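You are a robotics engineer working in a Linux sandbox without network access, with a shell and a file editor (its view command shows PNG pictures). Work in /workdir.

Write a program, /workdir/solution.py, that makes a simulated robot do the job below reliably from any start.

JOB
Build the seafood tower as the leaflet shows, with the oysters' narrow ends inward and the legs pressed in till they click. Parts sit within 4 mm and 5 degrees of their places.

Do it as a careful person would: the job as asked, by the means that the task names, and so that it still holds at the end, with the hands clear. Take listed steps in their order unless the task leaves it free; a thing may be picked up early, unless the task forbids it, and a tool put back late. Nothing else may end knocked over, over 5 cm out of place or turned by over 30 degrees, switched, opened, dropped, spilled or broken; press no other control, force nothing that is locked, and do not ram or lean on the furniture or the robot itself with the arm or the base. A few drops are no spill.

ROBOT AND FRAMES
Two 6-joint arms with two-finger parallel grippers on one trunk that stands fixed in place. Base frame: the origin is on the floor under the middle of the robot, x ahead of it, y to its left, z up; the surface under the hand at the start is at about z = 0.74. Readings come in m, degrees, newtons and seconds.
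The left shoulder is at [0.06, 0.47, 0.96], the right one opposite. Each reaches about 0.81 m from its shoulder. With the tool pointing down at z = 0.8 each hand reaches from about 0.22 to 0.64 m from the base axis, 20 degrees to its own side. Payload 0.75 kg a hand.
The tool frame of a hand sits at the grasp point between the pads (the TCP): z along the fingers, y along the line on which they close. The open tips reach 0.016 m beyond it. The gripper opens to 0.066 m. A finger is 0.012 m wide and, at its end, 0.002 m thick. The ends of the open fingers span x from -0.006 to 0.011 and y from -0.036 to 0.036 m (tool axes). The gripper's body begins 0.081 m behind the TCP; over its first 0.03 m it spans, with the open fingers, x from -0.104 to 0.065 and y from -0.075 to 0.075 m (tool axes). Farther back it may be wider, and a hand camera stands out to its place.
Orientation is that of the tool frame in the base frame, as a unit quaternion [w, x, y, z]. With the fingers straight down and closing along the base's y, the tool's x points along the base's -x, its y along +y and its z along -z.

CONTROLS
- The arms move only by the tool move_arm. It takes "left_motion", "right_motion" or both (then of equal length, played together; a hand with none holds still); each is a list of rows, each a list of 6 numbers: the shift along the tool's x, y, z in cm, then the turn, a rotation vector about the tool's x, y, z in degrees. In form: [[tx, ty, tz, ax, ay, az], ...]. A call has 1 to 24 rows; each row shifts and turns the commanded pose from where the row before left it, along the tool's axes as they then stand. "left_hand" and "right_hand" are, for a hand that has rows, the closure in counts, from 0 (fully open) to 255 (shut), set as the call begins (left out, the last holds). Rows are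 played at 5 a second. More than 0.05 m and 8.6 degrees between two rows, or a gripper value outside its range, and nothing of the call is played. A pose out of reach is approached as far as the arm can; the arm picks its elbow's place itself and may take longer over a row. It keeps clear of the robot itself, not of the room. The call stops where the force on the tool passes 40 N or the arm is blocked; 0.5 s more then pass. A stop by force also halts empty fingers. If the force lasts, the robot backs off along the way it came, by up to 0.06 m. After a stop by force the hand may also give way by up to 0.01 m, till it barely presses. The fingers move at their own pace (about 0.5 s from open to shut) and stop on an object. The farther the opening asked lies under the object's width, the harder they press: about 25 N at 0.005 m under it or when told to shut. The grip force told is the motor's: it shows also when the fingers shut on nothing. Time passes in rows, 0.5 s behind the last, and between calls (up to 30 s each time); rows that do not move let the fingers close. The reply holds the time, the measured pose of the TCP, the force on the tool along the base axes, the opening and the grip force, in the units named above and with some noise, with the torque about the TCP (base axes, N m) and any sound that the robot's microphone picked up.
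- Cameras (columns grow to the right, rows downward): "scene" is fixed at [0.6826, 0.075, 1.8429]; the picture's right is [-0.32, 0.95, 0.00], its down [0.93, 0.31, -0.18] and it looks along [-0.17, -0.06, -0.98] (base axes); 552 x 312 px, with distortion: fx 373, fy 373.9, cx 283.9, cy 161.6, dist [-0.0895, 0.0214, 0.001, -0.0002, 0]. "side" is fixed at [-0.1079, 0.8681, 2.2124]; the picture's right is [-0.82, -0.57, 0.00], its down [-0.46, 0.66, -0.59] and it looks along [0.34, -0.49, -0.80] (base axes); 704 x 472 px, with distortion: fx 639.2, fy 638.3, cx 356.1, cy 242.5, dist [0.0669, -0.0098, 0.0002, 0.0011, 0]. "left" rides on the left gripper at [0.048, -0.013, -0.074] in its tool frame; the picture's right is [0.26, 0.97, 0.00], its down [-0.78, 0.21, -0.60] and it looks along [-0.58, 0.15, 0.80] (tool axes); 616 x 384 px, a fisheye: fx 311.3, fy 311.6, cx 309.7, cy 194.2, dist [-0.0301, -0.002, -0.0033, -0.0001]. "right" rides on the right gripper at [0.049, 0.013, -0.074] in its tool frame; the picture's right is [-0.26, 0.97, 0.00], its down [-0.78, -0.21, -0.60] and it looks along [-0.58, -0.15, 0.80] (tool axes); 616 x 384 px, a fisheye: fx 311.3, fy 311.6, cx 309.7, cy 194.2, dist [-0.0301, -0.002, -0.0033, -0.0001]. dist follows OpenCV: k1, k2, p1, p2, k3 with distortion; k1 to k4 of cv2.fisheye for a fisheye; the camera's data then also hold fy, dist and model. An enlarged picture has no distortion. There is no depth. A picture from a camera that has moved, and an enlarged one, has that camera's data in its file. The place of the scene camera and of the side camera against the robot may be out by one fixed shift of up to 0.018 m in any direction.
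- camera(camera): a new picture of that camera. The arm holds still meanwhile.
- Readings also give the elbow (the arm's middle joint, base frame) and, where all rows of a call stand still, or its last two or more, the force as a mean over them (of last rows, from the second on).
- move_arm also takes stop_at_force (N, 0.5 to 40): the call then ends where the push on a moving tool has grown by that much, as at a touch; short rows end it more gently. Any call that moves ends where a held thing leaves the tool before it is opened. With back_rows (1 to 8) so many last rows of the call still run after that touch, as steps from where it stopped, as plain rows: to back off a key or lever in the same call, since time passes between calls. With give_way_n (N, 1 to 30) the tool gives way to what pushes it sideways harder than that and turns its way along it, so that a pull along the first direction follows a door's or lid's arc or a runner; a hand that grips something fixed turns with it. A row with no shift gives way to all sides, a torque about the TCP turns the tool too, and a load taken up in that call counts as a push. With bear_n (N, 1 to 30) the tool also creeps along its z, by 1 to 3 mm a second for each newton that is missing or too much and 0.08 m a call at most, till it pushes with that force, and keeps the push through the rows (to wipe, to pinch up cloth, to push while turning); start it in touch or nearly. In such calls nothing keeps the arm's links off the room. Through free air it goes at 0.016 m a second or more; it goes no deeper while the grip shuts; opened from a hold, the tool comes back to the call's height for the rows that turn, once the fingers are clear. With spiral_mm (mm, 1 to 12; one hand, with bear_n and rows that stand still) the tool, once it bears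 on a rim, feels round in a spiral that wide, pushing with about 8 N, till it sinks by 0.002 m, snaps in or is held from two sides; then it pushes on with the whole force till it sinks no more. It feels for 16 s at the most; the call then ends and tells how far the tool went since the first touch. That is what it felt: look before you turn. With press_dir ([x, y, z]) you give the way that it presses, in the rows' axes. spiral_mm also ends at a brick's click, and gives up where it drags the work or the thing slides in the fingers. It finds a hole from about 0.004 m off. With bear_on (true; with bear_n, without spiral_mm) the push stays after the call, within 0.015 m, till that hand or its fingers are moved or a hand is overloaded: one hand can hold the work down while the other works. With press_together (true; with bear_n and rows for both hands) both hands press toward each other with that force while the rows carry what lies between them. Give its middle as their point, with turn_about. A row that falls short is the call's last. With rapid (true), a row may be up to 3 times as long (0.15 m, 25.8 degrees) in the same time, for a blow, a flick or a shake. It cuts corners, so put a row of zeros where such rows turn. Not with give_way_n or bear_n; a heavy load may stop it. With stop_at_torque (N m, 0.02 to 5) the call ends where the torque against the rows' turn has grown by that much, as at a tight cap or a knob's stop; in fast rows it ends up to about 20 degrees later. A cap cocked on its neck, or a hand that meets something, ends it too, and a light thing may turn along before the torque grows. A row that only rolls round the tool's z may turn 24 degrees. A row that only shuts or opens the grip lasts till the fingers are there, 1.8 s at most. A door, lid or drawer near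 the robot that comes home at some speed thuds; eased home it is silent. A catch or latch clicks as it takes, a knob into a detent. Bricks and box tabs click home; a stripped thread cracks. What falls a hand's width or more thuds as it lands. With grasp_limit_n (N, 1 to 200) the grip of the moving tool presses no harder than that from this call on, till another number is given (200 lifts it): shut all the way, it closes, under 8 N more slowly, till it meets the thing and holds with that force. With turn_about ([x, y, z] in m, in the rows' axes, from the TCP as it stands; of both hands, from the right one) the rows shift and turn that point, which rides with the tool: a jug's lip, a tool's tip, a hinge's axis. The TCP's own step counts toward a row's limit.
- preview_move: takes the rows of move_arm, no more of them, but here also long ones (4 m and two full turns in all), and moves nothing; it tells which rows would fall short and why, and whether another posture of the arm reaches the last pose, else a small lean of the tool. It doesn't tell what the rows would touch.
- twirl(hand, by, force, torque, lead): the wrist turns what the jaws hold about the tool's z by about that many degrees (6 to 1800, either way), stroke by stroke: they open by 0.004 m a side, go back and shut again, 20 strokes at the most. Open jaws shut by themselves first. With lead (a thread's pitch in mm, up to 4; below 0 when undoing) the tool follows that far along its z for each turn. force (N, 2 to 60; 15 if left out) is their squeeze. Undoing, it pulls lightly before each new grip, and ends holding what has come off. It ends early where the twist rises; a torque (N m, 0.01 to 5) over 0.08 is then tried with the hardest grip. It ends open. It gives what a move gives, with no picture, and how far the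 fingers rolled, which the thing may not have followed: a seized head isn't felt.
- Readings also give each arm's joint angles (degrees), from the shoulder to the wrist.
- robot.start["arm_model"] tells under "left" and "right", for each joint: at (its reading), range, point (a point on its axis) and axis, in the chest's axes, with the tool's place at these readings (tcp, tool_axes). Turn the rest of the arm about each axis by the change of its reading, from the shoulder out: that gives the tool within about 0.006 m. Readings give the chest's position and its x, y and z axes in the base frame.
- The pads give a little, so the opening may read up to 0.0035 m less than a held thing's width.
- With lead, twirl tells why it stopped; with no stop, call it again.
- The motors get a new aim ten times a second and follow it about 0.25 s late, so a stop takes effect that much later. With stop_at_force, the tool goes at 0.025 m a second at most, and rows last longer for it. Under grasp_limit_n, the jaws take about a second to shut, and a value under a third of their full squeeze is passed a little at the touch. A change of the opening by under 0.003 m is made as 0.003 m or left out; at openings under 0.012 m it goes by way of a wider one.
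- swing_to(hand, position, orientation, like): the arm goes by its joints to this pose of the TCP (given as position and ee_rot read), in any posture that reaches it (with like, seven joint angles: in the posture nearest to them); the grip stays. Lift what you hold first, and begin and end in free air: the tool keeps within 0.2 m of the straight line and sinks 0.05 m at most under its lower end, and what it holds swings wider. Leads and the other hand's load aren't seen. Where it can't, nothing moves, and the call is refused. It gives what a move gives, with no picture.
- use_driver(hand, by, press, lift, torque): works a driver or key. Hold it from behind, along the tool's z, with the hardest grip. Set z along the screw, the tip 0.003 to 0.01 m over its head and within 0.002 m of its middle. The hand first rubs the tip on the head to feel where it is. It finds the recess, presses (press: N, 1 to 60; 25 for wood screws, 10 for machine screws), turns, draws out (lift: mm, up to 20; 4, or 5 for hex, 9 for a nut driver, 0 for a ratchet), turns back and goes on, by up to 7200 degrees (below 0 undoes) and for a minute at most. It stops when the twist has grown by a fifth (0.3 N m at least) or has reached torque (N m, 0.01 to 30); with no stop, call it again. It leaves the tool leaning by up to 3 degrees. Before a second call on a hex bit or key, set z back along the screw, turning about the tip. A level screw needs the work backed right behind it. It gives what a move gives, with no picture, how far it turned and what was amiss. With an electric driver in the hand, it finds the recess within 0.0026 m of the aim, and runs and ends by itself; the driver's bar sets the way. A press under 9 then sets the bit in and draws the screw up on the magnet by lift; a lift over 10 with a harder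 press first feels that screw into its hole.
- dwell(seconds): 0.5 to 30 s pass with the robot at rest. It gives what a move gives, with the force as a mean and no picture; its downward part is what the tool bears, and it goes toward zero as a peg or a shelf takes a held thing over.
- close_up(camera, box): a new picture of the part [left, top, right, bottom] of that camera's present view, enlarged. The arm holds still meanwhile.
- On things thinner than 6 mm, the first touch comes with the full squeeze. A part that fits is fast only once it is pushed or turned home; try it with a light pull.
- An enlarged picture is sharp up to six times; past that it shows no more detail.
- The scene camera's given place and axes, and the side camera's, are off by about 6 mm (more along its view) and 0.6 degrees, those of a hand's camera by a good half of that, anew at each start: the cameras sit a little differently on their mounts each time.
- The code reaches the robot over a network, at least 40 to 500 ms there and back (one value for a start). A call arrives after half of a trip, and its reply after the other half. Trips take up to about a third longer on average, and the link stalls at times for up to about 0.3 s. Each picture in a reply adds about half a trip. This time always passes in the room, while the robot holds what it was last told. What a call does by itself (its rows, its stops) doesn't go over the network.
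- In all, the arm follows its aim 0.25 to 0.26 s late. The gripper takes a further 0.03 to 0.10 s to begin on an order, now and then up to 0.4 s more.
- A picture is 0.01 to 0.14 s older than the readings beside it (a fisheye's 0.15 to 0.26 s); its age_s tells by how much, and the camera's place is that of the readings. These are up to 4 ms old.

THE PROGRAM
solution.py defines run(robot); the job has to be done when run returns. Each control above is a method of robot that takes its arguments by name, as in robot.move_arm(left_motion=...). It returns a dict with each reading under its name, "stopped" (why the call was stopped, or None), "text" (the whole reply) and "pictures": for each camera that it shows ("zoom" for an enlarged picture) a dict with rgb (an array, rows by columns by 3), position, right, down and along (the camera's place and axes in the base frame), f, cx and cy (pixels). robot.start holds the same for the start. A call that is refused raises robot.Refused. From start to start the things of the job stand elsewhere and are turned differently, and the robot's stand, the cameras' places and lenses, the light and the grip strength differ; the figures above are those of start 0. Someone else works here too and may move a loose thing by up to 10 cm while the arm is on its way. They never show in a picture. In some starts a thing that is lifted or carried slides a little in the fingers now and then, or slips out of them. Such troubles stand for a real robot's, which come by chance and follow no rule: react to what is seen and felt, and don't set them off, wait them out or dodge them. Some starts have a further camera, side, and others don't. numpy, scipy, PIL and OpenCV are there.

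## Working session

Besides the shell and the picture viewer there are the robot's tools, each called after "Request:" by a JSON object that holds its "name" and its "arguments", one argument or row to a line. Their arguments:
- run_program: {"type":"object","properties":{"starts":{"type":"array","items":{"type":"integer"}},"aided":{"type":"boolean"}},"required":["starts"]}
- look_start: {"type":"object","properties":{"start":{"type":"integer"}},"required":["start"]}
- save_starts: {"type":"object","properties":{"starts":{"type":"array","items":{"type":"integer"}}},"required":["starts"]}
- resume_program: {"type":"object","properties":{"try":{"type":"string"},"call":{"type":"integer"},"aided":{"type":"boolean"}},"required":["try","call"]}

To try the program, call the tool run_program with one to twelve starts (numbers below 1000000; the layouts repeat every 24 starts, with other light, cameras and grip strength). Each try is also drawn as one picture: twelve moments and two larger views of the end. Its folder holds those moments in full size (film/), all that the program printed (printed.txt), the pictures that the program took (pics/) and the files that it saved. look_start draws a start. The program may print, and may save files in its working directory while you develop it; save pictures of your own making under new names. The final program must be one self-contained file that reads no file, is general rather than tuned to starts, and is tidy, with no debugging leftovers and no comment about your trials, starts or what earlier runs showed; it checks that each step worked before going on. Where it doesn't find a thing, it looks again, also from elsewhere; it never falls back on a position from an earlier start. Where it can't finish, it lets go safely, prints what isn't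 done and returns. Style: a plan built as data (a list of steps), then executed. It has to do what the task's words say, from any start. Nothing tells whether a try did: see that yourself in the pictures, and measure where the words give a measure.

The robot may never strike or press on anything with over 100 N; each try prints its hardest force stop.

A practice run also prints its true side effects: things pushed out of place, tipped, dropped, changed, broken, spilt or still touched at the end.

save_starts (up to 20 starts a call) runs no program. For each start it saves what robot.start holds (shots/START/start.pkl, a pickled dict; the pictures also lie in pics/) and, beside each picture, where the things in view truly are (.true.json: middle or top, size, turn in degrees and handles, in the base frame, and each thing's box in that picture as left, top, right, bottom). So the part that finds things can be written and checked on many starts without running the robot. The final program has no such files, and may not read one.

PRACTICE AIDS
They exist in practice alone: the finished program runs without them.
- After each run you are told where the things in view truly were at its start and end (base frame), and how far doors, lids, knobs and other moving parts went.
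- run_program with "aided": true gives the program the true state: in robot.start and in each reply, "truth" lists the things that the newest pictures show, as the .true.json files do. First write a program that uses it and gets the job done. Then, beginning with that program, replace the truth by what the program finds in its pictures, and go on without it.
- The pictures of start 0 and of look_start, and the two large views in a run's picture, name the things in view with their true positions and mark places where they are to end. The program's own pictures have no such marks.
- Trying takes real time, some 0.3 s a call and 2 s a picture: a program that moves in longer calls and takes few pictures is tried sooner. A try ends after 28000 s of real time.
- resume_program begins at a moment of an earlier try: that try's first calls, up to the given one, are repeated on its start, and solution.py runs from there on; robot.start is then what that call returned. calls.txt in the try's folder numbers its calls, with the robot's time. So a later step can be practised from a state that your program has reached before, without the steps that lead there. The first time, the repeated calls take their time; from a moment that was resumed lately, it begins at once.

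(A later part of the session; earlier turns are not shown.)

```bash
cd /workdir/dev/src; cat p7_job.py rec.py; cat ../build.sh ../nv.py ../seq.py ../mk.py ../cl.py ../ed.py
```

```text
# ---------------------------------------------------------------- the job

TOLERANCE = np.array([4 * MM, 5 * DEG])
PIN_FORCES = (8, 15, 21, 26, 30, 33)
# Aims to try in turn for a peg that won't go in: mm toward the camera and across.
DITHER = [(0, 0), (0, 0), (2.5, 0), (-2.5, 0), (0, 2.5), (0, -2.5), (4, 0), (-4, 0)]


class Job(Scene):
    """The skills that the plan's steps call on."""

    def __init__(self, robot, plan):
        parts = [step.kind for step in plan if step.kind]
        super().__init__(robot, {kind: parts.count(kind) for kind in sorted(set(parts), key=lambda kind: -kind.radius)})
        self.plan, self.passed = plan, set()
        self.tries = dict.fromkeys(plan, 0)

    def undone(self):
        done = self.passed | {thing.step for thing in self.things}
        return [step for step in self.plan if step not in done]

    def work(self):
        """Takes the first step that is not done, again and again. A check may find earlier ones undone."""
        self.get_ready()
        while self.undone():
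            step = self.undone()[0]
            self.tries[step] += 1
            if self.tries[step] > 12:
                raise Trouble(f"gave up on: {step}")
            try:
                getattr(self, step.skill)(step)
            except Trouble as trouble:
                print(f"{step}: {trouble}")
                note("TROUBLE", trouble)  # dev
                self.recover(trouble)
            checkpoint(self, step)  # dev

    def recover(self, trouble):
        """Notes what the hands still hold after a mishap, and looks for what they have lost."""
        self.caution += 8 * MM * isinstance(trouble, Cramped)
        for arm in self.arms:
            thing = self.load_of(arm)
            if thing:
                arm.hear(self.robot.dwell(seconds=1))
                if thing.slipped:
                    thing.put(thing.frame, None)
                    arm.grip(OPENING / 2)
                    self.lose(arm, thing)

    def finish(self):
        """Puts back what a hand still holds, and takes the hands clear."""
        for arm in sorted(self.arms, key=lambda arm: arm.parked) if self.platter else []:
            thing = self.load_of(arm)
            try:
                if thing:
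                    self.set_down(thing, self.bring(thing, self.planner(thing, [thing.taken_from]), final=False)[0])
                self.park(arm)
            except Trouble as trouble:
                print(f"the {arm.hand} hand could not be cleared: {trouble}")

    # ------------------------------------------------------------ taking and putting

    def choose(self, kind):
        """A loose thing of a kind: one that is in a hand, else the nearest."""
        if all(thing.step for thing in self.of_kind(kind)):
            self.survey([kind])
        loose = [thing for thing in self.of_kind(kind) if not thing.step]
        if not loose:
            raise Trouble(f"no {kind.name} is to be found")
        return min(loose, key=lambda thing: apart(thing.frame, self.platter.frame) - thing.held)

    def planner(self, thing, goals):
        room = self.room(thing)
        return Planner(self.arms, room, thing.kind, goals, self.rests(room, thing))

    def pick(self, thing, arm, grasp, width):
        kind, opening, expected = thing.kind, min(width + PICK_PLAY, OPENING), thing.frame
        back = flat(0, 0, -0.055)
        if kind is LEG:
            view = self.look_at(arm, carry(expected, LEG_SHOULDER), 0.14)
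        else:
            self.travel(arm, levelled(expected) @ grasp @ back, opening)
            view = arm.look()
        self.recheck(arm, view, thing)
        if apart(thing.frame, expected) > 14 * MM or abs(wrap(yaw_of(thing.frame) - yaw_of(expected))) > 8 * DEG:
            raise Trouble(f"the {kind.name} has moved")
        tool = levelled(thing.frame) @ grasp
        if kind is LEG:
            self.travel(arm, raised(tool, 0.095), opening)
            arm.go(raised(tool, 0.02))
        else:
            arm.settle(tool @ flat(0, 0, -0.024), 3 * MM, 2)
        arm.creep(tool @ flat(0, 0, -0.009))
        miss = arm.settle(tool, 1.8 * MM, 3)
        note("pick", miss / MM)  # dev
        if miss < 5 * MM:
            arm.clasp(kind.force)
        note("gap", arm.gap / MM)  # dev
        if miss >= 5 * MM or not 0.4 * width < arm.gap < width + 8 * MM:
            arm.grip(opening)
            self.back_off(arm)
            raise Trouble(f"the fingers did not get round the {kind.name}")
        thing.taken_from, thing.gripped = levelled(thing.frame), arm.gap
        thing.put(thing.frame, arm)
        arm.go(raised(arm.frame, 0.028), step=0.012)
        self.feel(arm.look(), thing)

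    def bring(self, thing, planner, final=True):
        """Carries a thing over the best place for it. Gives its pose there, as this hand sees it, and whether
        that is a goal. A thing that doesn't show in the hand is only taken to a resting place."""
        arm, view = thing.carrier, None
        for _ in range(5):
            target, at_goal = planner.stop_for(arm, thing.local, final)
            hover = raised(target @ inverse(thing.local), 0.02 + thing.kind.depth)
            if thing.kind is LEG:
                hover = shifted(hover, 0.022 * hover[:3, 1] + 0.02 * unit(hover[:3, 0] * [1, 1, 0]))
            hover = arm.within_reach(hover)
            if view and apart(hover, arm.frame) < 0.015 and turn_between(hover, arm.frame) < 10 * DEG:
                base = self.floor_under(target)
                if base and thing.kind is not DISH:
                    target = self.sight(view, base) @ inverse(base.frame) @ target
                return target, at_goal
            self.travel(arm, hover)
            view = arm.look()
            final &= self.feel(view, thing)
        raise Trouble(f"the {thing.kind.name} does not stay put in the hand")

    def lower(self, thing, target):
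        """Brings a held thing straight down on a pose. Gives how far above it the thing was stopped."""
        arm, depth = thing.carrier, thing.kind.depth
        tool = target @ inverse(thing.local)
        arm.creep(raised(tool, depth + 10 * MM))
        for _ in range(3):
            miss = arm.settle(raised(tool, depth + 4 * MM), 1.5 * MM, 3, (1, 1, 0.3))
            arm.go(raised(tool, depth - (3 * MM if depth else 1 * MM)), trust=0)
            note("place", miss / MM, (arm.frame - tool)[:3, 3] / MM)  # dev
            if depth or apart(arm.frame, tool) < 2 * MM:
                break
        height, stalls = arm.frame[2, 3] - tool[2, 3], 0
        while depth and height > 0.5 * MM and stalls < 2:
            arm.follow([arm.joints(raised(tool, max(height - 5 * MM, -2 * MM)))], trust=0, push=2.5 * stalls + 1)
            stalls = stalls + 1 if arm.frame[2, 3] - tool[2, 3] > height - 1.2 * MM else 0
            height = arm.frame[2, 3] - tool[2, 3]
            note("down", (arm.frame - tool)[:3, 3] / MM, arm.force[2])  # dev
        if depth:
            arm.follow([arm.joints(raised(tool, height - 0.5 * MM))], trust=0)
        return height

    def let_go(self, thing, frame):
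        arm = thing.carrier
        thing.put(frame, self.floor_under(frame))
        arm.grip(OPENING if thing.kind.depth else arm.gap + RELEASE_PLAY + 2 * MM)

    def back_off(self, arm):
        arm.go(arm.frame @ flat(0, 0, -0.03), arm.frame @ flat(0, 0, -0.055))

    def set_down(self, thing, target):
        arm = thing.carrier
        self.lower(thing, target)
        self.let_go(thing, flat(*thing.frame[:2, 3], target[2, 3], yaw_of(thing.frame)))
        self.back_off(arm)

    def fetch(self, step):
        """Takes a thing for a step one hop on its way. Gives it, with its pose at the goal once it hangs over that."""
        thing, base = self.choose(step.kind), self.of_kind(step.base)[0]
        planner = self.planner(thing, [base.frame @ step.place @ flat(0, 0, 0, turn) for turn in step.kind.turns])
        if not thing.held:
            self.pick(thing, *planner.grasp_at(levelled(thing.frame)))
        target, at_goal = self.bring(thing, planner)
        if not at_goal:
            self.set_down(thing, target)
            return thing, None
        if thing.kind.depth:
            toward, across = np.array(DITHER[(self.tries[step] - 1) % len(DITHER)]) * MM
            target = shifted(target, toward * unit(thing.carrier.frame[:3, 0] * [1, 1, 0]) + across * thing.carrier.frame[:3, 1])
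        return thing, target

    def misplacement(self, frame, step):
        """How far a pose on the step's base is off its place, as a part of what is allowed."""
        error = inverse(step.place) @ frame
        turn = abs(wrap(yaw_of(error), step.kind.period)) if step.kind.period else 0
        note("result", step.kind.name[:2], error[:3, 3] / MM, turn_of(error[:3, :3]) / DEG)  # dev
        return max([np.linalg.norm(error[:2, 3]), turn] / TOLERANCE)

    def in_place(self, thing, step):
        """Whether a thing lies well within what is allowed. Later tries may come out looser."""
        return (thing.carrier is self.of_kind(step.base)[0]
                and self.misplacement(thing.local, step) < min(0.63 + 0.04 * self.tries[step], 0.92))

    def verify(self, thing, step, arm=None):
        """Counts a step as done if a view from near by shows its thing in place: the view of the hand
        that has just let go of it, or a new one."""
        base, thing.step = self.of_kind(step.base)[0], None
        if arm:
            view = arm.look()
        else:
            arm = self.nearest_arm(thing.frame)
            view = self.look_at(arm, thing.frame[:3, 3], 0.17, unhidden=True)
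        seen = self.sight(view, base)
        self.recheck(arm, view, thing)
        thing.put(base.frame @ inverse(seen) @ thing.frame, base)
        if self.in_place(thing, step):
            thing.step = step

    # ------------------------------------------------------------ the steps

    def lay(self, step):
        """Lays a thing on its bed."""
        thing = self.choose(step.kind)
        if self.in_place(thing, step):
            self.verify(thing, step)
            return
        thing, target = self.fetch(step)
        if target is not None:
            arm = thing.carrier
            self.set_down(thing, target)
            self.verify(thing, step, arm)

    def plug(self, step):
        """Stands a leg in its socket and presses it in till it clicks."""
        leg, seat = self.choose(LEG), self.platter.frame @ step.place
        if leg.held or apart(leg.frame, seat) > 8 * MM:
            leg, seat = self.fetch(step)
            if seat is None:
                return
            self.insert(leg, levelled(seat))
        firm_presses = 0
        for _ in range(4):
            if not any("snap" in arm.sounds or "click" in arm.sounds for arm in self.arms) and firm_presses < 2:
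                firm_presses += self.press(leg)
            else:
                leg.put(self.platter.frame @ step.place, self.platter)
                leg.step = step
                return
        raise Trouble("the leg did not click")

    def insert(self, leg, seat):
        arm = leg.carrier
        for each in self.arms:
            each.sounds = ""
        height = self.lower(leg, seat)
        if height > 11 * MM:
            arm.go(raised(arm.frame, 0.035 - height), step=0.012)
            raise Trouble("the leg did not go into its socket")
        self.let_go(leg, raised(seat, 2 * MM))

    def press(self, leg):
        """The leg would slide through a grip on its rod, so the fingers take its pin and bear on its shoulder.
        Tells whether it bore the full force."""
        def on_shoulder(frame, rotation):
            return pose(carry(frame, LEG_SHOULDER) - rotation @ [(3 - 7 * rotation[2, 0]) * MM, 0, 16 * MM], rotation)

        grasps, strain, _ = grasps_of(LEG)
        tools, room = np.array([on_shoulder(leg.frame, grasp[:3, :3]) for grasp in grasps]), self.room(leg)
        costs = np.array([awkwardness(arm, room, tools, OPENING / 2) + strain / 2 + 3 * turn_between(tools, arm.frame)
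                          + 20 * arm.parked for arm in self.arms])
        if np.isinf(costs.min()):
            raise Trouble("the leg's top is out of reach")
        hand, choice = divmod(costs.argmin(), len(tools))
        arm, rotation = self.arms[hand], tools[choice, :3, :3]
        note("presser", arm.hand, round(np.arcsin(rotation[2, 0]) / DEG), costs.min())  # dev
        self.travel(arm, raised(tools[choice], 25 * MM), OPENING / 2)
        view = arm.look()
        upright_leg = self.sight(view, self.platter) @ leg.local
        fit = self.measure(view, leg, WOBBLY, guess=upright_leg)
        if not fit.good(0.4, 15):
            self.lose(arm, leg, view)
            raise Trouble("the leg does not stand in its socket")
        arm.creep(raised(on_shoulder(fit.frame, rotation), 10 * MM))
        arm.settle(raised(on_shoulder(fit.frame, rotation), 3 * MM), 1.5 * MM, 3)
        arm.clasp()
        tool, force = on_shoulder(upright_leg, rotation), 0
        note("pin", arm.gap / MM, (arm.frame - tool)[:3, 3] / MM)  # dev
        if 4 * MM < arm.gap < 10 * MM:
            for force in PIN_FORCES:
                height = arm.frame[2, 3] - tool[2, 3]
                arm.follow([arm.joints(raised(tool, height - 1 * MM))], trust=0, push=force)
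                note("press", force, (arm.frame - tool)[:3, 3] / MM, arm.force[2])  # dev
                if arm.sounds or height < -9 * MM or arm.force[2] > 33:
                    break
            force = arm.force[2]
            arm.follow([arm.joints(raised(tool, arm.frame[2, 3] - tool[2, 3]))], trust=0)
            note("off", (arm.frame - tool)[:3, 3] / MM, arm.force[2])  # dev
        arm.grip(OPENING / 2)
        return force > 28

    def mount(self, step):
        """Sets the dish's eyes over the legs' pins."""
        if not self.choose(DISH).held:
            self.locate(self.nearest_arm(self.choose(DISH).frame), self.platter)
        dish, target = self.fetch(step)
        if target is None:
            return
        arm = dish.carrier
        self.lower(dish, target)
        if not (self.feel(arm.look(), dish) and self.seated(dish.frame, target)):
            arm.go(raised(arm.frame, 0.025), step=0.012)
            raise Trouble("the dish did not come down over the pins")
        self.let_go(dish, dish.frame)
        self.back_off(arm)
        self.recheck(arm, arm.look(), dish)
        if self.seated(dish.frame, target):
            dish.put(levelled(dish.frame), self.platter)
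            dish.step = step

    def seated(self, frame, target):
        heights = carry(inverse(target) @ frame, oval(0, 0, 0, 103, count=3))[:, 2]
        note("seated", heights / MM, (inverse(target) @ frame)[:3, 3] / MM)  # dev
        return np.ptp(heights) < 6 * MM and heights.mean() < 6 * MM

    def check(self, step):
        """Looks whether all that lies on a base is still in place: from above, then from near by if in doubt."""
        base = self.of_kind(step.base)[0]
< truncated lines 316-386 >
...s Rec:
    def __init__(s, r):
        global CUR
        CUR = s; s.r = r; s.start = r.start; s.calls = 0; s.pictures = 0; s.Refused = r.Refused
        LOG.append(('start', {}, s.strip(r.start)))
    def strip(s, o):
        o = dict(o); o['pictures'] = {c: {k: v for k, v in p.items() if k != 'rgb'} for c, p in o.get('pictures', {}).items()}; return o
    def __getattr__(s, n):
        f = getattr(s.r, n)
        def g(**k):
            s.calls += 1; s.pictures += n in ("camera", "close_up")
            o = f(**k); LOG.append((n, k, s.strip(o)))
            extra = [l for l in o['text'].split('\n') if not (l.startswith(('t:', 'left_', 'right_', 'chest', 'taken', 'truth')) or 'joints allow' in l)]
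            if extra and n != 'preview_move': note('  >>', ' | '.join(extra)[:300])
            return o
        return g
def dump(job, name):
    kinds = {id(k): n for n, k in globals().items() if isinstance(k, Kind)}
    idx = lambda c: None if c is None else ('arm', job.arms.index(c)) if c in job.arms else ('thing', job.things.index(c))
    st = dict(arms=[{k: v for k, v in a.__dict__.items() if k != 'robot'} for a in job.arms], bare=zlib.compress(np.packbits(job.bare).tobytes()), passed=[PLAN.index(s) for s in job.passed],
              things=[(kinds[id(t.kind)], t.local, idx(t.carrier), None if t.step is None else PLAN.index(t.step), t.taken_from, t.gripped) for t in job.things], call=job.robot.calls)
    LOG.append(('state', name, copy.deepcopy(st))); note('STATE', name)
def checkpoint(job, step):
    if CUR is not None: dump(job, CUR.calls)
def restore(robot, st, plan=None):
    init = Arm.__init__; Arm.__init__ = lambda s, r, h: setattr(s, 'sounds', '')
    job = Job(robot, plan or PLAN); job.surveyed = True; Arm.__init__ = init
    for a, d in zip(job.arms, st['arms']):
        a.__dict__.update(d); a.robot = robot
        if 'command' not in d or 'lag' in d: a.command = a.angles - d['lag']
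    bare = st['bare'] if not isinstance(st['bare'], bytes) else np.frombuffer(zlib.decompress(st['bare']), np.uint8)
    job.bare = np.unpackbits(bare)[:MAP_SHAPE[0] * MAP_SHAPE[1]].reshape(MAP_SHAPE).astype(bool)
    job.things = [Thing(globals()[t[0]], t[1]) for t in st['things']]; job.passed = {PLAN[i] for i in st.get('passed', [])}
    for t, (k, l, c, s, *more) in zip(job.things, st['things']):
        t.carrier = None if c is None else job.arms[c[1]] if c[0] == 'arm' else job.things[c[1]]
        t.step = None if s is None else PLAN[s]
        if more: t.taken_from, t.gripped = more
    job.platter = job.things[0]; job.get_ready = lambda: None
    robot.calls = st['call']; LOG.append(('resume', st['call'], None))
    return job
def main(robot):
    job = restore(robot, STATE) if 'STATE' in globals() else Job(robot, PLAN)
    ready = job.get_ready
    def get_ready():
        ready()
        for t in job.things: note('thing', t.kind.name, t.frame[:3, 3] * 1000, yaw_of(t.frame) / DEG)
        dump(job, 'ready'); setup(job)
    job.get_ready = get_ready
    try: job.work()
    except (Trouble, robot.Refused) as trouble: print(f"stopping: {trouble}")
    job.finish()
    if job.undone(): print('not done:', len(job.undone()), job.undone()[0])
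def setup(job): pass
def run(robot):
    robot = Rec(robot); t0 = time.time(); c0 = time.process_time()
    try: main(robot)
    except Exception: print(traceback.format_exc()[-900:])
    finally:
        note('END real', time.time() - t0, 'cpu', time.process_time() - c0)
        pickle.dump(LOG, open('log.pkl', 'wb')); open('notes.txt', 'w').write('\n'.join(NOTES) + '\n')
#!/bin/bash
# usage: build.sh x_name [run_dir state_name]
cd /workdir/dev/src
cat p1_core.py p2_fit.py p3_models.py p4_arm.py p5_room.py p6_job.py p7_job.py rec.py > /workdir/solution.py
if [ -n "$2" ]; then python - "$2" "$3" >> /workdir/solution.py <<'P'
import sys,pickle,base64,zlib
st=[o for n,k,o in pickle.load(open(f'/workdir/runs/{sys.argv[1]}/log.pkl','rb')) if n=='state' and str(k)==sys.argv[2]][0]
print(f"STATE = pickle.loads(zlib.decompress(base64.b64decode({base64.b64encode(zlib.compress(pickle.dumps(st)))!r})))")
print('resume at call',st['call'],file=sys.stderr)
P
fi
cat $1.py >> /workdir/solution.py
python -c "exec(open('/workdir/solution.py').read())"
import sys,re
# compact notes: one line per hop;  python nv.py RUN [lo hi]
f=f'/workdir/runs/{sys.argv[1]}/notes.txt'; lo=int(sys.argv[2]) if len(sys.argv)>2 else 0; hi=int(sys.argv[3]) if len(sys.argv)>3 else 1e9
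full=len(sys.argv)>2
r1=lambda s:re.sub(r'\s+',' ',re.sub(r'-?\d+\.\d*',lambda m:f'{float(m.group()):.1f}'.replace('-0.0','0').replace('.0',''),s)).replace('[ ','[').replace(' ]',']')
r0=lambda s:re.sub(r'\s+',' ',re.sub(r'-?\d+\.\d*',lambda m:f'{round(float(m.group()))}',s)).replace('[ ','[').replace(' ]',']')
nums=lambda s:[float(x) for x in re.findall(r'-?\d+\.?\d*',s)]
out=''; last=None; res=0
for l in open(f):
    m=re.match(r'(\d+) +(\S+) ?(.*)',l.strip())
    if not m: continue
    c,k,rest=int(m.group(1)),m.group(2),m.group(3)
    if c<lo or c>hi or k in('calibration','thing','fingers','STATE') or (k=='survey' and not full): continue
    if k=='fit':
        q=re.match(r'(\D+) (\d\.\d+) (\d+)',rest)
        if (c,q.group(1))!=last and (full or float(q.group(2))<.56): out+=f' {q.group(1)[:2]}{float(q.group(2))*100:.0f}'+(f'/{q.group(3)}@{c}' if float(q.group(2))<.56 else '')
        last=(c,q.group(1))
    elif k=='plan': print(out) if out else 0; out=f'{c} '+r0(rest).replace('left','L').replace('right','R')
    elif k=='hop': out+=' >'+('' if 'True' in rest else 'REST')+r0(rest.split()[1])
    elif k=='held':
        v=nums(rest)
        if full or max(map(abs,v))>3.5: out+=' H'+r0(rest)
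    elif k=='result':
        v=nums(rest); e=(v[0]**2+v[1]**2)**.5; a=v[5] if rest[:2] in('oy','pr','mu') else 0
        if full or e>2 or abs(a)>2.5: out+=f' ={rest[:2]}{e:.1f}/{a:.0f}'
    elif k in('pick','place'):
        if full or nums(rest)[0]>1.9: out+=f' {k}'+r1(rest)
    elif k=='gap': out+=' G'+r0(rest)
    elif k in('down','press','off') and not full: out+=' '+k[0]+'%.0f/%.0f'%tuple(nums(rest)[-2:])
    elif k=='>>': out+=' >>'+rest[:40] if 'stopped' not in rest else ''
    elif k=='TROUBLE': out+=f' !!{c} '+rest[:90]
    else: out+=f' {k}'+r1(rest)
print(out)
"""python seq.py RUN lo hi [crop] : pictures with the best fit of a small part drawn in"""
from mk import *
R=Run(sys.argv[1]); lo,hi=int(sys.argv[2]),int(sys.argv[3]); crop=int(sys.argv[4]) if len(sys.argv)>4 else 0
ims=[]
for c in [c for c in R.pic if lo<=c<=hi][:12]:
    fs=[f for f in R.fits if f['pic']==c]; small=[f for f in fs if f['kind'] not in('platter','small dish')] or fs
    if small:
        f=max(small,key=lambda f:f['matched']) if small[0]['share']<.6 else small[0]
        im=R.show(f,k=2,crop=crop or None); im=cv2.resize(im,None,fx=.5,fy=.5,interpolation=cv2.INTER_AREA) if not crop else im
        cv2.putText(im,f"{c} {f['kind'][:5]} {f['share']:.2f} {f['matched']}",(4,im.shape[0]-6),0,.55,(0,255,255),1)
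    else:
        im=R.raw(c); cv2.putText(im,str(c),(4,14),0,.5,(0,255,255),1)
        if crop: im=im[:,116:500]
    ims.append(im)
sheet(ims,'/workdir/viz/a.png',4 if crop else 3,380 if crop else 520)
"""helpers for model building"""
import sys; sys.path.insert(0,'/workdir/dev')
import pickle, numpy as np
exec(''.join(open(f'/workdir/dev/src/{f}.py').read() for f in ('p1_core','p2_fit','p3_models','p4_arm','p5_room','p6_job','p7_job','rec')))
np.set_printoptions(suppress=True, precision=2, linewidth=170)
from sheet import sheet
def rd(o,h):
    w,x,y,z=o[h+'_ee_rot']; return pose(o[h+'_position'],Rotation.from_quat([x,y,z,w]).as_matrix())
def mount(h):
    s=SIDE[h]; R=np.array([[0.2572*s,0.9664,0],[-0.7755,0.2064*s,-0.5967],[-0.5767,0.1535*s,0.8024]]).T
    u,_,vt=np.linalg.svd(R); return pose([0.0485,-0.0130*s,-0.0737],u@vt)
def truecam(h,frame,x):
    T=frame@inverse(mount(h)); T=shifted(forward(h,joints_for(h,T)+x[:6]),x[6:9]); return T@pose(x[9:12])@mount(h),T
def calib(s,h):
    rows=[r for r in pickle.load(open('/workdir/dev/cal0.pkl','rb'))[s] if r['h']==h]
    def f(x):
        o=[]
        for r in rows:
            C,_=truecam(h,pose(r['pc'],r['Rcam']),x); D=inverse(pose(r['pt'],r['Rt']))@C
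            o.append(np.r_[(carry(D,[0,0,.14])-[0,0,.14])*1000,turn_of(D[:3,:3])/DEG*3])
        return np.r_[np.ravel(o),x[:6]*10,x[6:]*30]
    return least_squares(f,np.zeros(12)).x
def draw(view,outline,frame,reach=1.5*MM,k=1):
    im=cv2.resize(np.clip(view.image,0,255).astype(np.uint8)[:,:,::-1],None,fx=k,fy=k,interpolation=cv2.INTER_CUBIC).copy(); eye=(inverse(frame)@view.frame)[:3,3]
    for pc in outline:
        for u in view.project(carry(frame,pc.seen_from(eye)[0])): cv2.circle(im,tuple(np.clip(np.round(((u+.5)*k-.5)*8),-1e5,1e5).astype(int)),10,(255,0,255),-1,cv2.LINE_AA,3)
    for u in find_edges(view,outline,frame,reach)[1]: cv2.circle(im,tuple(np.round(((u+.5)*k-.5)*8).astype(int)),6,(0,255,0),-1,cv2.LINE_AA,3)
    return im
def objviews(name):
    L=pickle.load(open('/workdir/runs/009_start9/log.pkl','rb')); out=[]; X={}
    for i,(n,k,o) in enumerate(L):
        if n=='obj' and o[0]==name:
            h=o[1]; X.setdefault(h,None); X[h]=calib(9,h) if X[h] is None else X[h]
            v=View(L[i-1][2]['pictures']['zoom'],np.array([1.02,.99,1.0])); v.frame,v.tool=truecam(h,v.frame,X[h]); out.append(v)
    return out
def refine(views,frames,make,p0,sig,reaches=(3,2,1.2,1,.8,.6),vs=(.4,.4,.4,.1,.1,.1),extra=None):
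    """fit model parameters p (mm) and small per-view pose changes"""
    p=np.array(p0,float); n=len(p); d=np.zeros((len(views),6)); sig=np.broadcast_to(sig,n); sc=np.array([MM]*3+[DEG]*3)
    F=lambda i,d:frames[i]@pose(d[i,:3]*MM,spin(d[i,3:]*DEG))
    for reach in reaches:
        obs=[]
        for i,v in enumerate(views):
            eye=(inverse(F(i,d))@v.frame)[:3,3]
            for j,pc in enumerate(make(p)):
                full=pc.points if not isinstance(pc,Tube) else pc.seen_from(eye)[0]
                if not len(pc.seen_from(eye)[0]): continue
                P,uv,nn,s,_=find_edges(v,[pc],F(i,d),reach*MM)
                if len(P): obs.append((i,j,eye,np.linalg.norm(P[:,None]-full[None],axis=2).argmin(1),uv,nn,s,len(full)))
        def f(x):
            m=make(x[:n]); dd=x[n:].reshape(-1,6); o=[]
            for i,j,eye,idx,uv,nn,s,cnt in obs:
                full=m[j].points if not isinstance(m[j],Tube) else m[j].seen_from(eye)[0]
                if len(full)!=cnt: o.append(np.zeros(len(idx))); continue
                r=((views[i].project(carry(F(i,dd),full[idx]))-uv)*nn).sum(1)/s/MM/(reach*.25)
                o.append(np.sign(r)*np.sqrt(np.log1p(r*r)))
            return np.concatenate(o+[(x[:n]-p0)/sig,(dd/vs).ravel()]+([extra(x[:n])] if extra else []))
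        r=least_squares(f,np.r_[p,d.ravel()],max_nfev=5,diff_step=None); p=r.x[:n]; d=r.x[n:].reshape(-1,6)
    print('points',sum(len(o[3]) for o in obs),'rms',np.sqrt(np.mean(r.fun**2))*reach*.25)
    return p,[F(i,d) for i in range(len(views))]
def ortho(v,frame,half,step=0.15*MM,grid=10):
    line=np.arange(-int(half/step),int(half/step)+1)*step
    x,y=np.meshgrid(line,-line)
    im=sample(np.ascontiguousarray(np.clip(v.image,0,255).astype(np.uint8)[:,:,::-1]),v.project(carry(frame,np.stack([x,y,0*x],-1)))).copy()
    n=int(half/step)
    if grid:
      for g in range(-int(half/MM/grid),int(half/MM/grid)+1):
        for h in range(-int(half/MM/grid),int(half/MM/grid)+1):
            cv2.circle(im,(n+round(g*grid*MM/step),n-round(h*grid*MM/step)),3 if g==h==0 else 1,(255,0,0),-1)
    return im
def star(radii,z,a=1,b=1,x=0,y=0):
    t=np.arange(len(radii))*2*np.pi/len(radii)
    d=unit(np.c_[a*np.cos(t),b*np.sin(t)])
    return np.c_[x+radii*d[:,0],y+radii*d[:,1],z+0*t]*MM
import glob
KIND={k.name:k for k in (PLATTER,DISH,LEG,POT,LEMON,OYSTER,MUSSEL,PRAWN)}
class Run:
    def __init__(s,name):
        s.dir=(glob.glob(f'/workdir/runs/{name}')+glob.glob(f'/workdir/runs/{name}*'))[0]; s.log=pickle.load(open(s.dir+'/log.pkl','rb'))
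        files=sorted(glob.glob(s.dir+'/pics/*.png'),key=lambda f:int(f.split('/')[-1].split('_')[0])); n=sum(n in('camera','close_up') for n,k,o in s.log)
        files=files[len(files)-n:]; s.pic={}; s.fits=[]; s.calls={}; c=0
        st=[o for n,k,o in s.log if n=='state' and 'arms' in o]; s.bal={a['hand']:a['balance'] for a in st[0]['arms']} if st else {h:np.ones(3) for h in HANDS}
        for n,k,o in s.log:
            if n=='resume': c=k
            elif n=='fit': k['call']=c; k['pic']=max(s.pic); s.fits.append(k)
            elif n not in('state','start'):
                c+=1; s.calls[c]=(n,k,o)
                if n in('camera','close_up'): s.pic[c]=(files[len(s.pic)],k['camera'],list(o['pictures'].values())[0])
    def raw(s,c): return cv2.imread(s.pic[c][0])
    def view(s,f):
        c=f['pic']; file,h,p=s.pic[c]; v=View(dict(p,rgb=s.raw(c)[:,:,::-1]),s.bal.get(h,np.ones(3))); v.frame=f['frame']
        v.clear=np.frombuffer(zlib.decompress(f['clear']),np.uint8).reshape(v.clear.shape).astype(np.float32); return v
    def refit(s,f): return Fit([s.view(f).without(f['hidden'])],KIND[f['kind']].outline,f['guess'],f['slack'],f['reach'])
    def show(s,f,k=2,crop=None,frame=None):
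        v=s.view(f).without(f['hidden']); F=f['out'] if frame is None else frame; im=draw(v,KIND[f['kind']].outline,F,k=k)
        m=cv2.resize(v.clear,None,fx=k,fy=k,interpolation=cv2.INTER_NEAREST).astype(np.uint8); cs,_=cv2.findContours(m,cv2.RETR_LIST,cv2.CHAIN_APPROX_SIMPLE); cv2.drawContours(im,cs,-1,(0,0,255),1)
        if crop:
            u=(v.project(carry(F,KIND[f['kind']].face[0].points).mean(0))*k).astype(int); im=np.pad(im,((crop,crop),(crop,crop),(0,0))); u=np.clip(u,0,[616*k,384*k]); im=im[u[1]:u[1]+2*crop,u[0]:u[0]+2*crop].copy()
        cv2.putText(im,f"{f['pic']} {f['kind'][:5]} {f['share']:.2f} {f['matched']}",(4,14),0,.5,(0,255,255),1); return im
"""python cl.py RUN lo hi: calls"""
from mk import *
R=Run(sys.argv[1]); lo,hi=int(sys.argv[2]),int(sys.argv[3])
st=[o for n,k,o in R.log if n=='state'][-1]; A={a['hand']:a for a in st['arms']}
def true(o,h): a=A[h]; return shifted(forward(h,joints_for(h,rd(o,h))+a['offsets']),a['shift'])
np.set_printoptions(precision=1)
for c in range(lo,hi+1):
    if c not in R.calls: continue
    n,k,o=R.calls[c]
    if n=='move_arm':
        h='left' if 'left_motion' in k else 'right'; T=true(o,h)
        print(c,'%.1f'%o['t'],h[0],len(k[h+'_motion']),T[:3,3]*1000,(joints_for(h,rd(o,h))/DEG).round().astype(int),o[h+'_force'],'%.1f'%(o[h+'_finger_gap']*1000),o[h+'_grip_force'],k.get(h+'_hand',''),o.get('heard',''),o['stopped'] or '')
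    else: print(c,n)
def sub(f,a,b,n=1):
    s=open('/workdir/dev/src/'+f).read(); assert s.count(a)>=1,(f,a); open('/workdir/dev/src/'+f,'w').write(s.replace(a,b) if n==0 else s.replace(a,b,n))
def between(f,a,b,new):
    s=open('/workdir/dev/src/'+f).read(); i=s.index(a); j=s.index(b,i+1) if b else len(s); open('/workdir/dev/src/'+f,'w').write(s[:i]+new+s[j:])
```

```bash
cd /workdir/dev/src; sed -n 312,372p p7_job.py; sed -n 1,20p rec.py
```

```text
    def check(self, step):
        """Looks whether all that lies on a base is still in place: from above, then from near by if in doubt."""
        base = self.of_kind(step.base)[0]
        doubtful = [thing for thing in self.things if thing.step and thing.step.skill == "lay" and thing.carrier is base]
        arm = next((arm for arm in self.arms if not arm.parked), self.nearest_arm(base.frame))
        for spin in (0, 90 * SIDE[arm.hand]):
            if doubtful:
                view = self.locate(arm, base, spin)
                for thing in list(doubtful):
                    fit = self.measure(view, thing, LYING)
                    if fit.shown > 0.7 and fit.good(0.55) and self.misplacement(inverse(base.frame) @ fit.frame, thing.step) < 0.75:
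                        doubtful.remove(thing)
        for thing in doubtful:
            self.tries[thing.step] += 3
            self.verify(thing, thing.step)
        if all(thing.step for thing in doubtful):
            self.passed.add(step)


# ---------------------------------------------------------------- the plan

class Step:
    """A skill, used on the platter or the dish: to put a part at a place (mm, degrees) on it, or to check it."""

    def __init__(self, skill, base, kind=None, at=(0, 0, 0), turn=0):
        self.skill, self.base, self.kind, self.turn = skill, base, kind, turn
        self.place = flat(0, 0, 0, turn * DEG) @ pose(np.array(at) * MM)

    def __str__(self):
        what = f"{self.kind.name} at {self.turn} degrees" if self.kind else "the parts"
        return f"{self.skill} {what} on the {self.base.name}"


PLAN = [
    Step("lay", PLATTER, POT, (0, 0, 20)),
    *[Step("lay", PLATTER, OYSTER, (95, 0, 20), turn) for turn in (330, 270, 30, 210, 90, 150)],
    Step("check", PLATTER),
    *[Step("lay", PLATTER, LEMON, (112, 0, 20), turn) for turn in (60, 300, 180)],
    Step("check", PLATTER),
    *[Step("plug", PLATTER, LEG, (103, 0, 18), turn) for turn in (0, 120, 240)],
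    Step("check", PLATTER),
    Step("mount", PLATTER, DISH, (0, 0, 131)),
    *[Step("lay", DISH, PRAWN, (53.2, 1.5, 10.5), turn) for turn in (0, 240, 120)],
    Step("check", DISH),
    *[Step("lay", DISH, MUSSEL, (51, 0, 10.5), turn) for turn in (300, 60, 180)],
    Step("check", DISH),
]


def run(robot):
    job = Job(robot, PLAN)
    try:
        job.work()
    except (Trouble, robot.Refused) as trouble:
        print(f"stopping: {trouble}")
    job.finish()
    for step in job.undone():
        print(f"not done: {step}")


import pickle, traceback, time, base64, zlib
np.set_printoptions(suppress=True, precision=2, linewidth=200)
LOG = []
NOTES = []
def fmt(a):
    return ' '.join(f'{x:.2f}' if isinstance(x, (float, np.floating)) else str(x) for x in a)
def note(*a):
    NOTES.append(f'{CUR.calls if CUR else 0} {fmt(a)}')
def note_fit(view, hidden, kind, guess, slack, reach, fit, score=None):
    if CUR is None: return
    LOG.append(('fit', dict(n=getattr(view, 'number', None), frame=view.frame, hidden=hidden, kind=kind.name, guess=guess, slack=slack, reach=reach, out=fit.frame, share=fit.share, matched=fit.matched, score=score, clear=zlib.compress(view.clear.astype(np.uint8).tobytes(), 1)), None))
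    if slack is not FOUND: note('  fit', kind.name, f'{fit.share:.2f}', fit.matched, (inverse(guess) @ fit.frame)[:3, 3] / MM, turn_of((inverse(guess) @ fit.frame)[:3, :3]) / DEG)
CUR = None
class Rec:
    def __init__(s, r):
        global CUR
        CUR = s; s.r = r; s.start = r.start; s.calls = 0; s.pictures = 0; s.Refused = r.Refused
        LOG.append(('start', {}, s.strip(r.start)))
```

```bash
cd /workdir/dev; export OMP_NUM_THREADS=1; python nv.py 024_start47 | cut -c1-420 | head -50
```

```text
 le28/20@24 le26/19@26 le49/18@29 le39/13@34 le18/13@37 le25/17@45 le30/21@47
57 sauce pot R -15 0 4 9 G46 >0 >0
77 oyster L -10 0 5 158 G42 >REST163 >REST154 =oy190.0/106
97 oyster R 20 -10 27 79 G43 >26 >11 pl51/55@114
120 oyster L 10 0 2 83 oy15/14@126 !!126 the oyster was not where it had been
126 oyster L 10 0 2 83 G41 >REST85 >REST76 =oy143.5/-164
144 oyster R 0 0 0 6 G42 >23 >6
167 oyster L 5 0 1 132 G42 >REST141 >REST127 =oy162.6/61
189 oyster R 40 0 22 57 G44 H[1 -2 0] [-4 -2 0] >27 >16
214 oyster L 10 0 2 83 G42 >REST91 >REST76 =oy65.6/-104
236 oyster R 0 0 0 6 G42 >14 >0
258 oyster L 15 0 4 20 G42 >23 >4
278 oyster L 5 0 1 9 G42 >23 >7 =oy2.2/1 =oy2.1/1
307 lemon half R 0 0 0 107 G43 >REST107 >REST107 =le186.3/0
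324 lemon half L -25 0 10 31 le50/16@329 !!331 the lemon half was not where it had been =le188.6/0
331 lemon half L -25 0 10 31 G44 le18/7@340 >15 le27/10@342 H[3 3 5] [14 -2 0] >24 le50/20@344 >24 le40/16@346 >15 !!349 the platter did not show where it should >25 >15 pl52/11@353 !!356 the platter did not show where it should >25 le50/20@360 >17 le54/22@362 >15 =le2.7/0
369 lemon half R -10 0 2 5 G44 >6 >6 =le2.2/0
388 lemon half R 0 0 0 0 G44 >13 >0 le52/25@411 le26/8@411 le0/0@413 =le2.1/0 =le2.9/0
420 leg R -35 0 18 39 G14 >22 >10 d17/0 d5/0 d3/4 d3/5 d3/9 presserright -38 20.5 pl0/0@451 !!453 the platter did not show where it should presserright -38 22.2 pl0/0@455 !!457 the platter did not show where it should presserright -38 22.6 pl0/0@459 !!461 the platter did not show where it should presserright -38 22.6 pl0/0@463 !!465 the platter did not show where it should presserright -38 22.4 pl0/0@467 !!469 the pl
```

```bash
cd /workdir/dev; export OMP_NUM_THREADS=1; python seq.py 024_start47 325 455
```

```text
(no output)
```

View /workdir/viz/a.png

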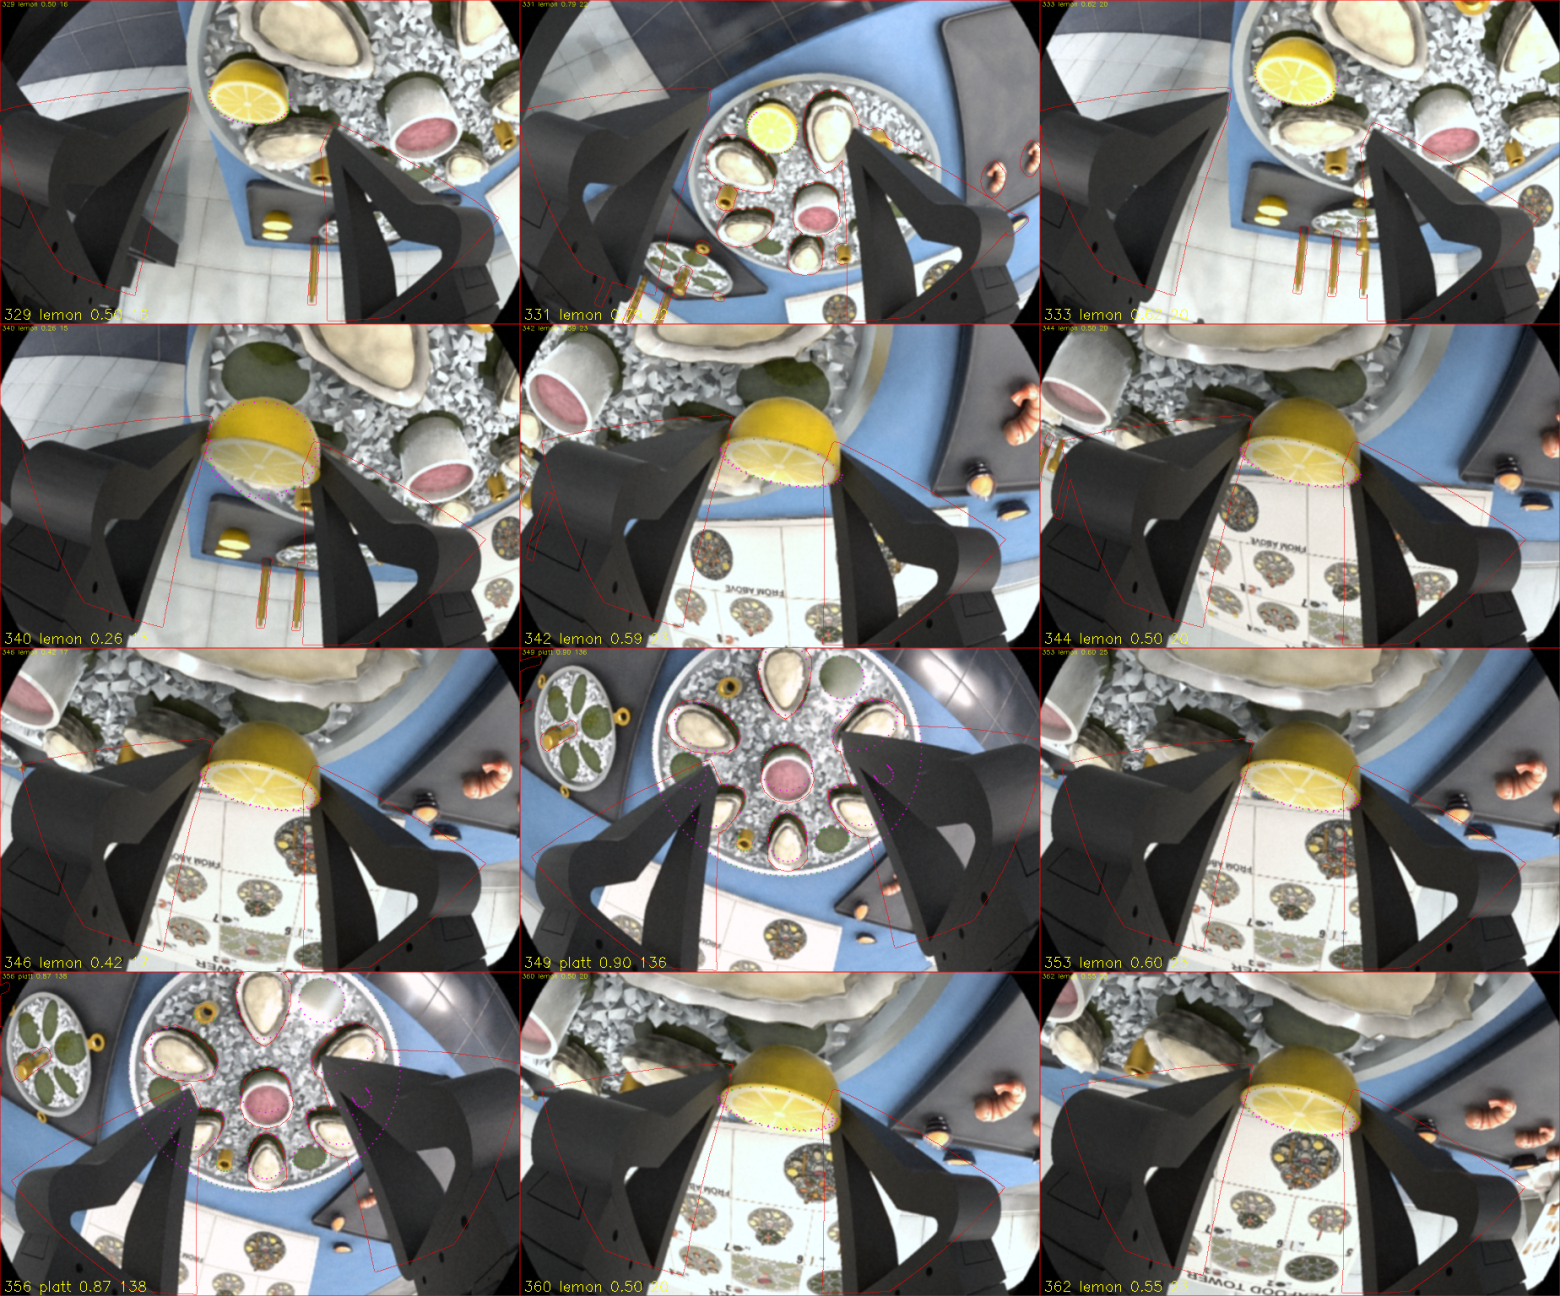

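```bash
cd /workdir/dev; export OMP_NUM_THREADS=1; python nv.py 024_start37 | cut -c1-520 | tail -22; echo; python nv.py 024_start35 | cut -c1-420 | tail -26
```

```text
149 oyster L 29 -10 34 87 G43 >24 >10
168 oyster L 0 0 0 77 G41 >REST88 >REST78
185 oyster R 0 0 2 8 G41 >17 >6
205 oyster L -15 0 11 16 G42 oy51/28@218 H[-6 -1 4] [0 10 2] >24 oy48/33@221 H[0 1 2] [2 3 -4] >14 =oy2.2/3
229 oyster L 0 0 0 77 G41 >REST89 >REST78
247 oyster R 0 0 1 7 G42 >20 >6
273 lemon half R 15 0 4 9 G44 >15 >0 pl48/29@286
292 lemon half R 5 0 1 2 G44 >16 >0
313 lemon half R 0 0 0 0 G44 >11 >0 =le2.2/0 =sa2.1/0
341 leg R -20 0 7 14 G14 >2 >3 d19/-2 d19/0 !!362 the leg did not go into its socket >3 >4 d10/1 d10/-2 d5/-2 d1/5 d2/3 d2/3 presserright -20 9.6 pin6.8 [1.4 2.4 7.4] p7/7 >>heard: snap p2/16 o2/-1
390 leg R 0 0 0 0 G14 >0 >0 d8/0 d2/7 d2/9 d2/12 presserright 0 0.2 pin6.8 [-0.5 -0.4 4] p4/11 p3/13 >>heard: snap p-1/21 o-0/6
430 leg R 0 0 0 0 G14 >9 >7 d12/0 d6/1 d2/5 d2/10 d2/10 presserright 0 1 pin6.8 [-0.1 -0.6 3.4] p3/14 >>heard: snap p-1/17 o-1/0 =oy2.1/1 =sa2.4/0 =oy2.1/2
484 small dish R 0 0 0 0 G21 >10 >0 d5/-3 d1/2 d1/2 d1/10 seated[1 1.4 1.1] [-0.6 -0.4 1.2] seated[0.9 1.3 0.9] [-0.6 -0.6 1]
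510 prawn L 10 0 2 80 G30 >REST76 >REST76
530 prawn R -10 0 4 6 pick9.2 G47 !!542 the fingers did not get round the prawn
542 prawn R -10 0 4 7 G31 >10 >0
560 prawn L 0 0 0 72 G31 >REST74 >REST74
578 prawn R 5 0 3 4 G31 >12 >0 sm49/44@593
600 prawn L 0 0 0 72 G31 >REST74 >REST74
618 prawn R 5 0 3 4 G31 >REST75 >REST75
637 prawn R 5 0 4 5 G31 >REST76 >REST76
655 prawn R 5 0 3 4 G31 >16 >0 sm25/21@669 !!672 the small dish did not show where it should >9 >0 sm27/21@676 !!679 the small dish did not show where it should >9 >0 sm31/26@683 !!686 the small dish did not show where it should >9 >0 sm29/24@690 !!693 the small dish did not show where it should >9 >0 sm32/26@697 !!700 the small dish did not show where it should >9 >0 sm26/21@704 !!707 the small dish did not show where it should >9 >0 sm28/23@711 !!714 the small dish did not show where it should >9 >0 sm35/30@718 !

196 oyster L 25 0 10 29 G43 >24 >11
217 oyster L 20 0 7 25 >>left hand out of reach, approached as fa pick2.7 G43 >19 >7 =oy2.6/1 =oy2.8/0 =oy2.2/1
244 lemon half R 20 0 7 23 G44 >19 >6 pl47/36@260
267 lemon half R 0 0 0 0 G44 >10 >0
286 lemon half R 0 0 0 0 G44 >13 >0 =oy2.6/0
312 leg R -5 0 1 4 G14 >4 >4 d10/0 d4/1 d2/6 d1/10 d1/8 presserright -10 4.2 le53/39@338 pin6.8 [-1.3 2.6 3.1] p3/7 >>heard: snap p-0/15 o-1/2
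347 leg R 0 0 0 0 G14 >0 >0 d13/0 d8/1 d2/-0 d2/10 d2/10 presserright 0 0.1 pin6.8 [0.5 1.7 1.9] p2/4 p2/12 >>heard: snap p-3/21 o-3/-0
384 leg R 0 0 0 0 G14 >0 >0 d14/2 d9/0 d4/1 d2/7 d2/10 d2/13 presserright 0 0 pin6.8 [-1.1 1.5 3.4] p3/13 >>heard: snap p2/18 o2/1 =oy2.9/0
435 small dish R 0 0 0 0 G21 >0 >0 d14/5 d5/-3 d1/-1 d2/8 d2/8 seated[1.6 1.9 2.3] [0 0.2 1.9] seated[1.5 1.8 1.8] [-0.7 -0.2 1.7]
460 prawn L 10 0 2 75 pick2 G30 >REST70 >REST70
481 prawn R 0 0 0 0 G31 >0 >0 sm55/52@497
503 prawn L 0 0 0 70 G31 >REST70 >REST70
524 prawn R 0 0 0 0 G31 >14 >0
548 prawn L -30 0 22 42 G32 >25 >14
575 mussel L -20 0 12 95 G25 >REST76 >REST76
592 mussel R 0 0 0 6 pick6.3 G40 !!603 the fingers did not get round the mussel
603 mussel R 0 0 0 6 pick6.2 G43 !!612 the fingers did not get round the mussel
612 mussel R 0 0 0 6 pick6.6 G43 !!622 the fingers did not get round the mussel
622 mussel R 0 0 0 6 pick6 G43 !!631 the fingers did not get round the mussel
631 mussel R 0 0 0 6 pick6.4 G43 !!640 the fingers did not get round the mussel
640 mussel R 0 0 0 6 G26 >17 >0
659 mussel L 45 5 46 156 pick2.5 G25 >REST89 >REST77
686 mussel R 0 0 0 7 G26 >17 >8
707 mussel L 10 -15 60 177 G0 !!721 the fingers did not get round the mussel
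721 mussel L 14 -15 64 183 mu2/1@723 !!723 the mussel was not where it had been
723 mussel L 40 0 85 202 G51 >53 >40 =mu2.9/0 mu0/0@750 =mu2.8/-1 =mu2.9/1 ENDreal 1612.2 cpu 40.5
```

```bash
cd /workdir/dev; export OMP_NUM_THREADS=1; python nv.py 024_start26 | cut -c1-380
```

```text
 le32/23@24 le0/0@26 le0/0@29 le0/0@34 le18/13@37 le0/0@45 le20/14@47 le0/0@50
52 sauce pot R 0 0 0 0 G46 >0 >0
72 oyster L 45 0 27 72 G44 >26 >16
94 oyster L 0 0 0 76 G42 >REST76 >REST76 =oy146.8/87
112 oyster R 0 0 0 6 G42 >19 >6
132 oyster L 0 0 0 98 G42 >REST98 >REST98 =oy169.6/-18
152 oyster R 25 0 10 28 pick2.1 G43 >15 >6 pl53/39@168
174 oyster L 5 -10 21 75 G44 !!186 the left arm stopped in row 7 (left hand): the held thing left the tool; the commanded pos
191 oyster L 5 -10 21 75 G44 !!201 the left arm stopped in row 7 (left hand): the held thing left the tool; the commanded pos
206 oyster L 5 -10 21 75 G44 >34 >14
231 oyster L 0 0 0 6 G42 >19 >6 =oy2.7/1 =oy2.7/1 =oy2.5/0
255 oyster L 0 0 0 6 G42 >22 >6 =oy2.9/0 =oy2.9/0
275 oyster R 0 0 6 12 G50 !!288 the right arm stopped in row 4 (right hand): the held thing left the tool; the commanded p >0 oy37/31@291 H[4 2 -13] [2 -12 -1] >9 >0 =oy2.5/0
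308 lemon half R -30 0 14 59 G44 H[2 -1 2] [-2 -4 0] >51 H[-4 0 -2] [2 4 0] >31 >22
334 lemon half R 0 0 0 0 G44 >6 >6
352 lemon half R 0 0 0 0 G44 >13 >0 =le2.1/0 =oy2.1/-0 le0/0@377 =oy2.4/0 =le2.2/0
384 leg R -20 0 7 14 G14 >1 >1 d11/0 d11/-2 d6/3 d4/8 d4/2 d4/12 presserright -20 9 pin6.7 [-0.6 2.1 3.4] p3/5 >>heard: snap p2/17 o2/-0
423 leg R -10 0 2 5 G14 >3 >4 d9/-1 d2/1 d2/2 d2/8 presserright -15 6 pin6.7 [-0.1 1 2] p2/7 >>heard: snap p0/17 o1/1
461 leg R 0 0 0 0 G14 >0 >0 d20/12 d20/12 !!483 the leg did not go into its socket >0 >0 d13/1 d8/0 d4/1 d1/5 d1/10 d1/11 presserright 0 0.2 le54/37@500 pin6.7 [2.9 0.7 3.1] p3/6 p3/12 >>heard: snap p-1/20 o-1/0 =oy2.0/0 le55/12@513 =oy2.1/1 le0/0@515 =oy2.3/0 =le2.4/0
524 small dish R 5 0 1 2 G21 >14 !!535 the right arm stopped in row 5 (right hand): the held thing left the tool; the commanded p
541 small dish R 0 0 0 2 G21 >4 >4 d4/-4 d1/-2 d1/-3 d1/-2 seated[3 2.9 3] [0 -0.6 3] seated[-1.8 -1.5 -1.1] [0.2 -0.5 -1.4]
567 prawn L 0 0 0 79 G31 >REST89 >REST79
585 prawn R 15 0 4 9 >>right hand out of reach, approached as f !!594 the right arm would meet the robot's body
594 prawn R 15 0 5 10 pick4.4 G30 >10 H[-4 0 -3] [0 0 -1] >0 sm41/34@608
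616 prawn L 0 0 0 73 pr0/0@622 !!627 the prawn was not where it had been
627 prawn L 0 0 0 73 G30 >REST83 >REST74
643 prawn R 0 0 3 3 G31 >89 >9 sm48/42@659
665 prawn L -5 0 1 4 G31 >19 >7 sm45/42@679 =pr2.1/-0 =pr2.0/-1
694 mussel L -35 0 20 47 G26 >20 mu0/0@707 >REST0 >REST0
717 mussel L -35 0 18 44 G26 >10 mu0/0@731 >REST0 >REST0
740 mussel L -35 0 18 44 G26 >35 mu0/0@753 >REST0 H[1 0 -2] [0 -5 0] >REST0
762 mussel L -35 0 18 44 G26 >19 mu50/1@776 >REST0 >REST0
784 mussel L -35 0 18 44 G26 >35 mu0/0@798 >REST0 >REST0
807 mussel L -35 0 18 44 G26 >10 mu0/0@820 >REST0 >REST0 place2.2 [-0.1 -1 -0.4]
830 mussel L -35 0 18 44 G26 H[2 1 0] [1 0 4] >17 mu0/0@843 >REST0 >REST0
854 mussel L -35 0 18 44 G26 >9 !!866 the left arm stopped in row 7 (left hand): the held thing left the tool; the commanded pos
875 mussel L -35 0 24 51 pick2.8 G26 >78 mu0/0@891 >REST5 >REST5
901 mussel L -35 0 23 50 G26 >34 >REST7 >REST5
924 mussel L -35 0 23 50 pick4 G26 >78 mu0/0@939 >REST5 >REST5
949 mussel L -35 0 23 50 G26 >33 mu0/0@962 >REST7 >REST6 ENDreal 1891.3 cpu 67.1
```

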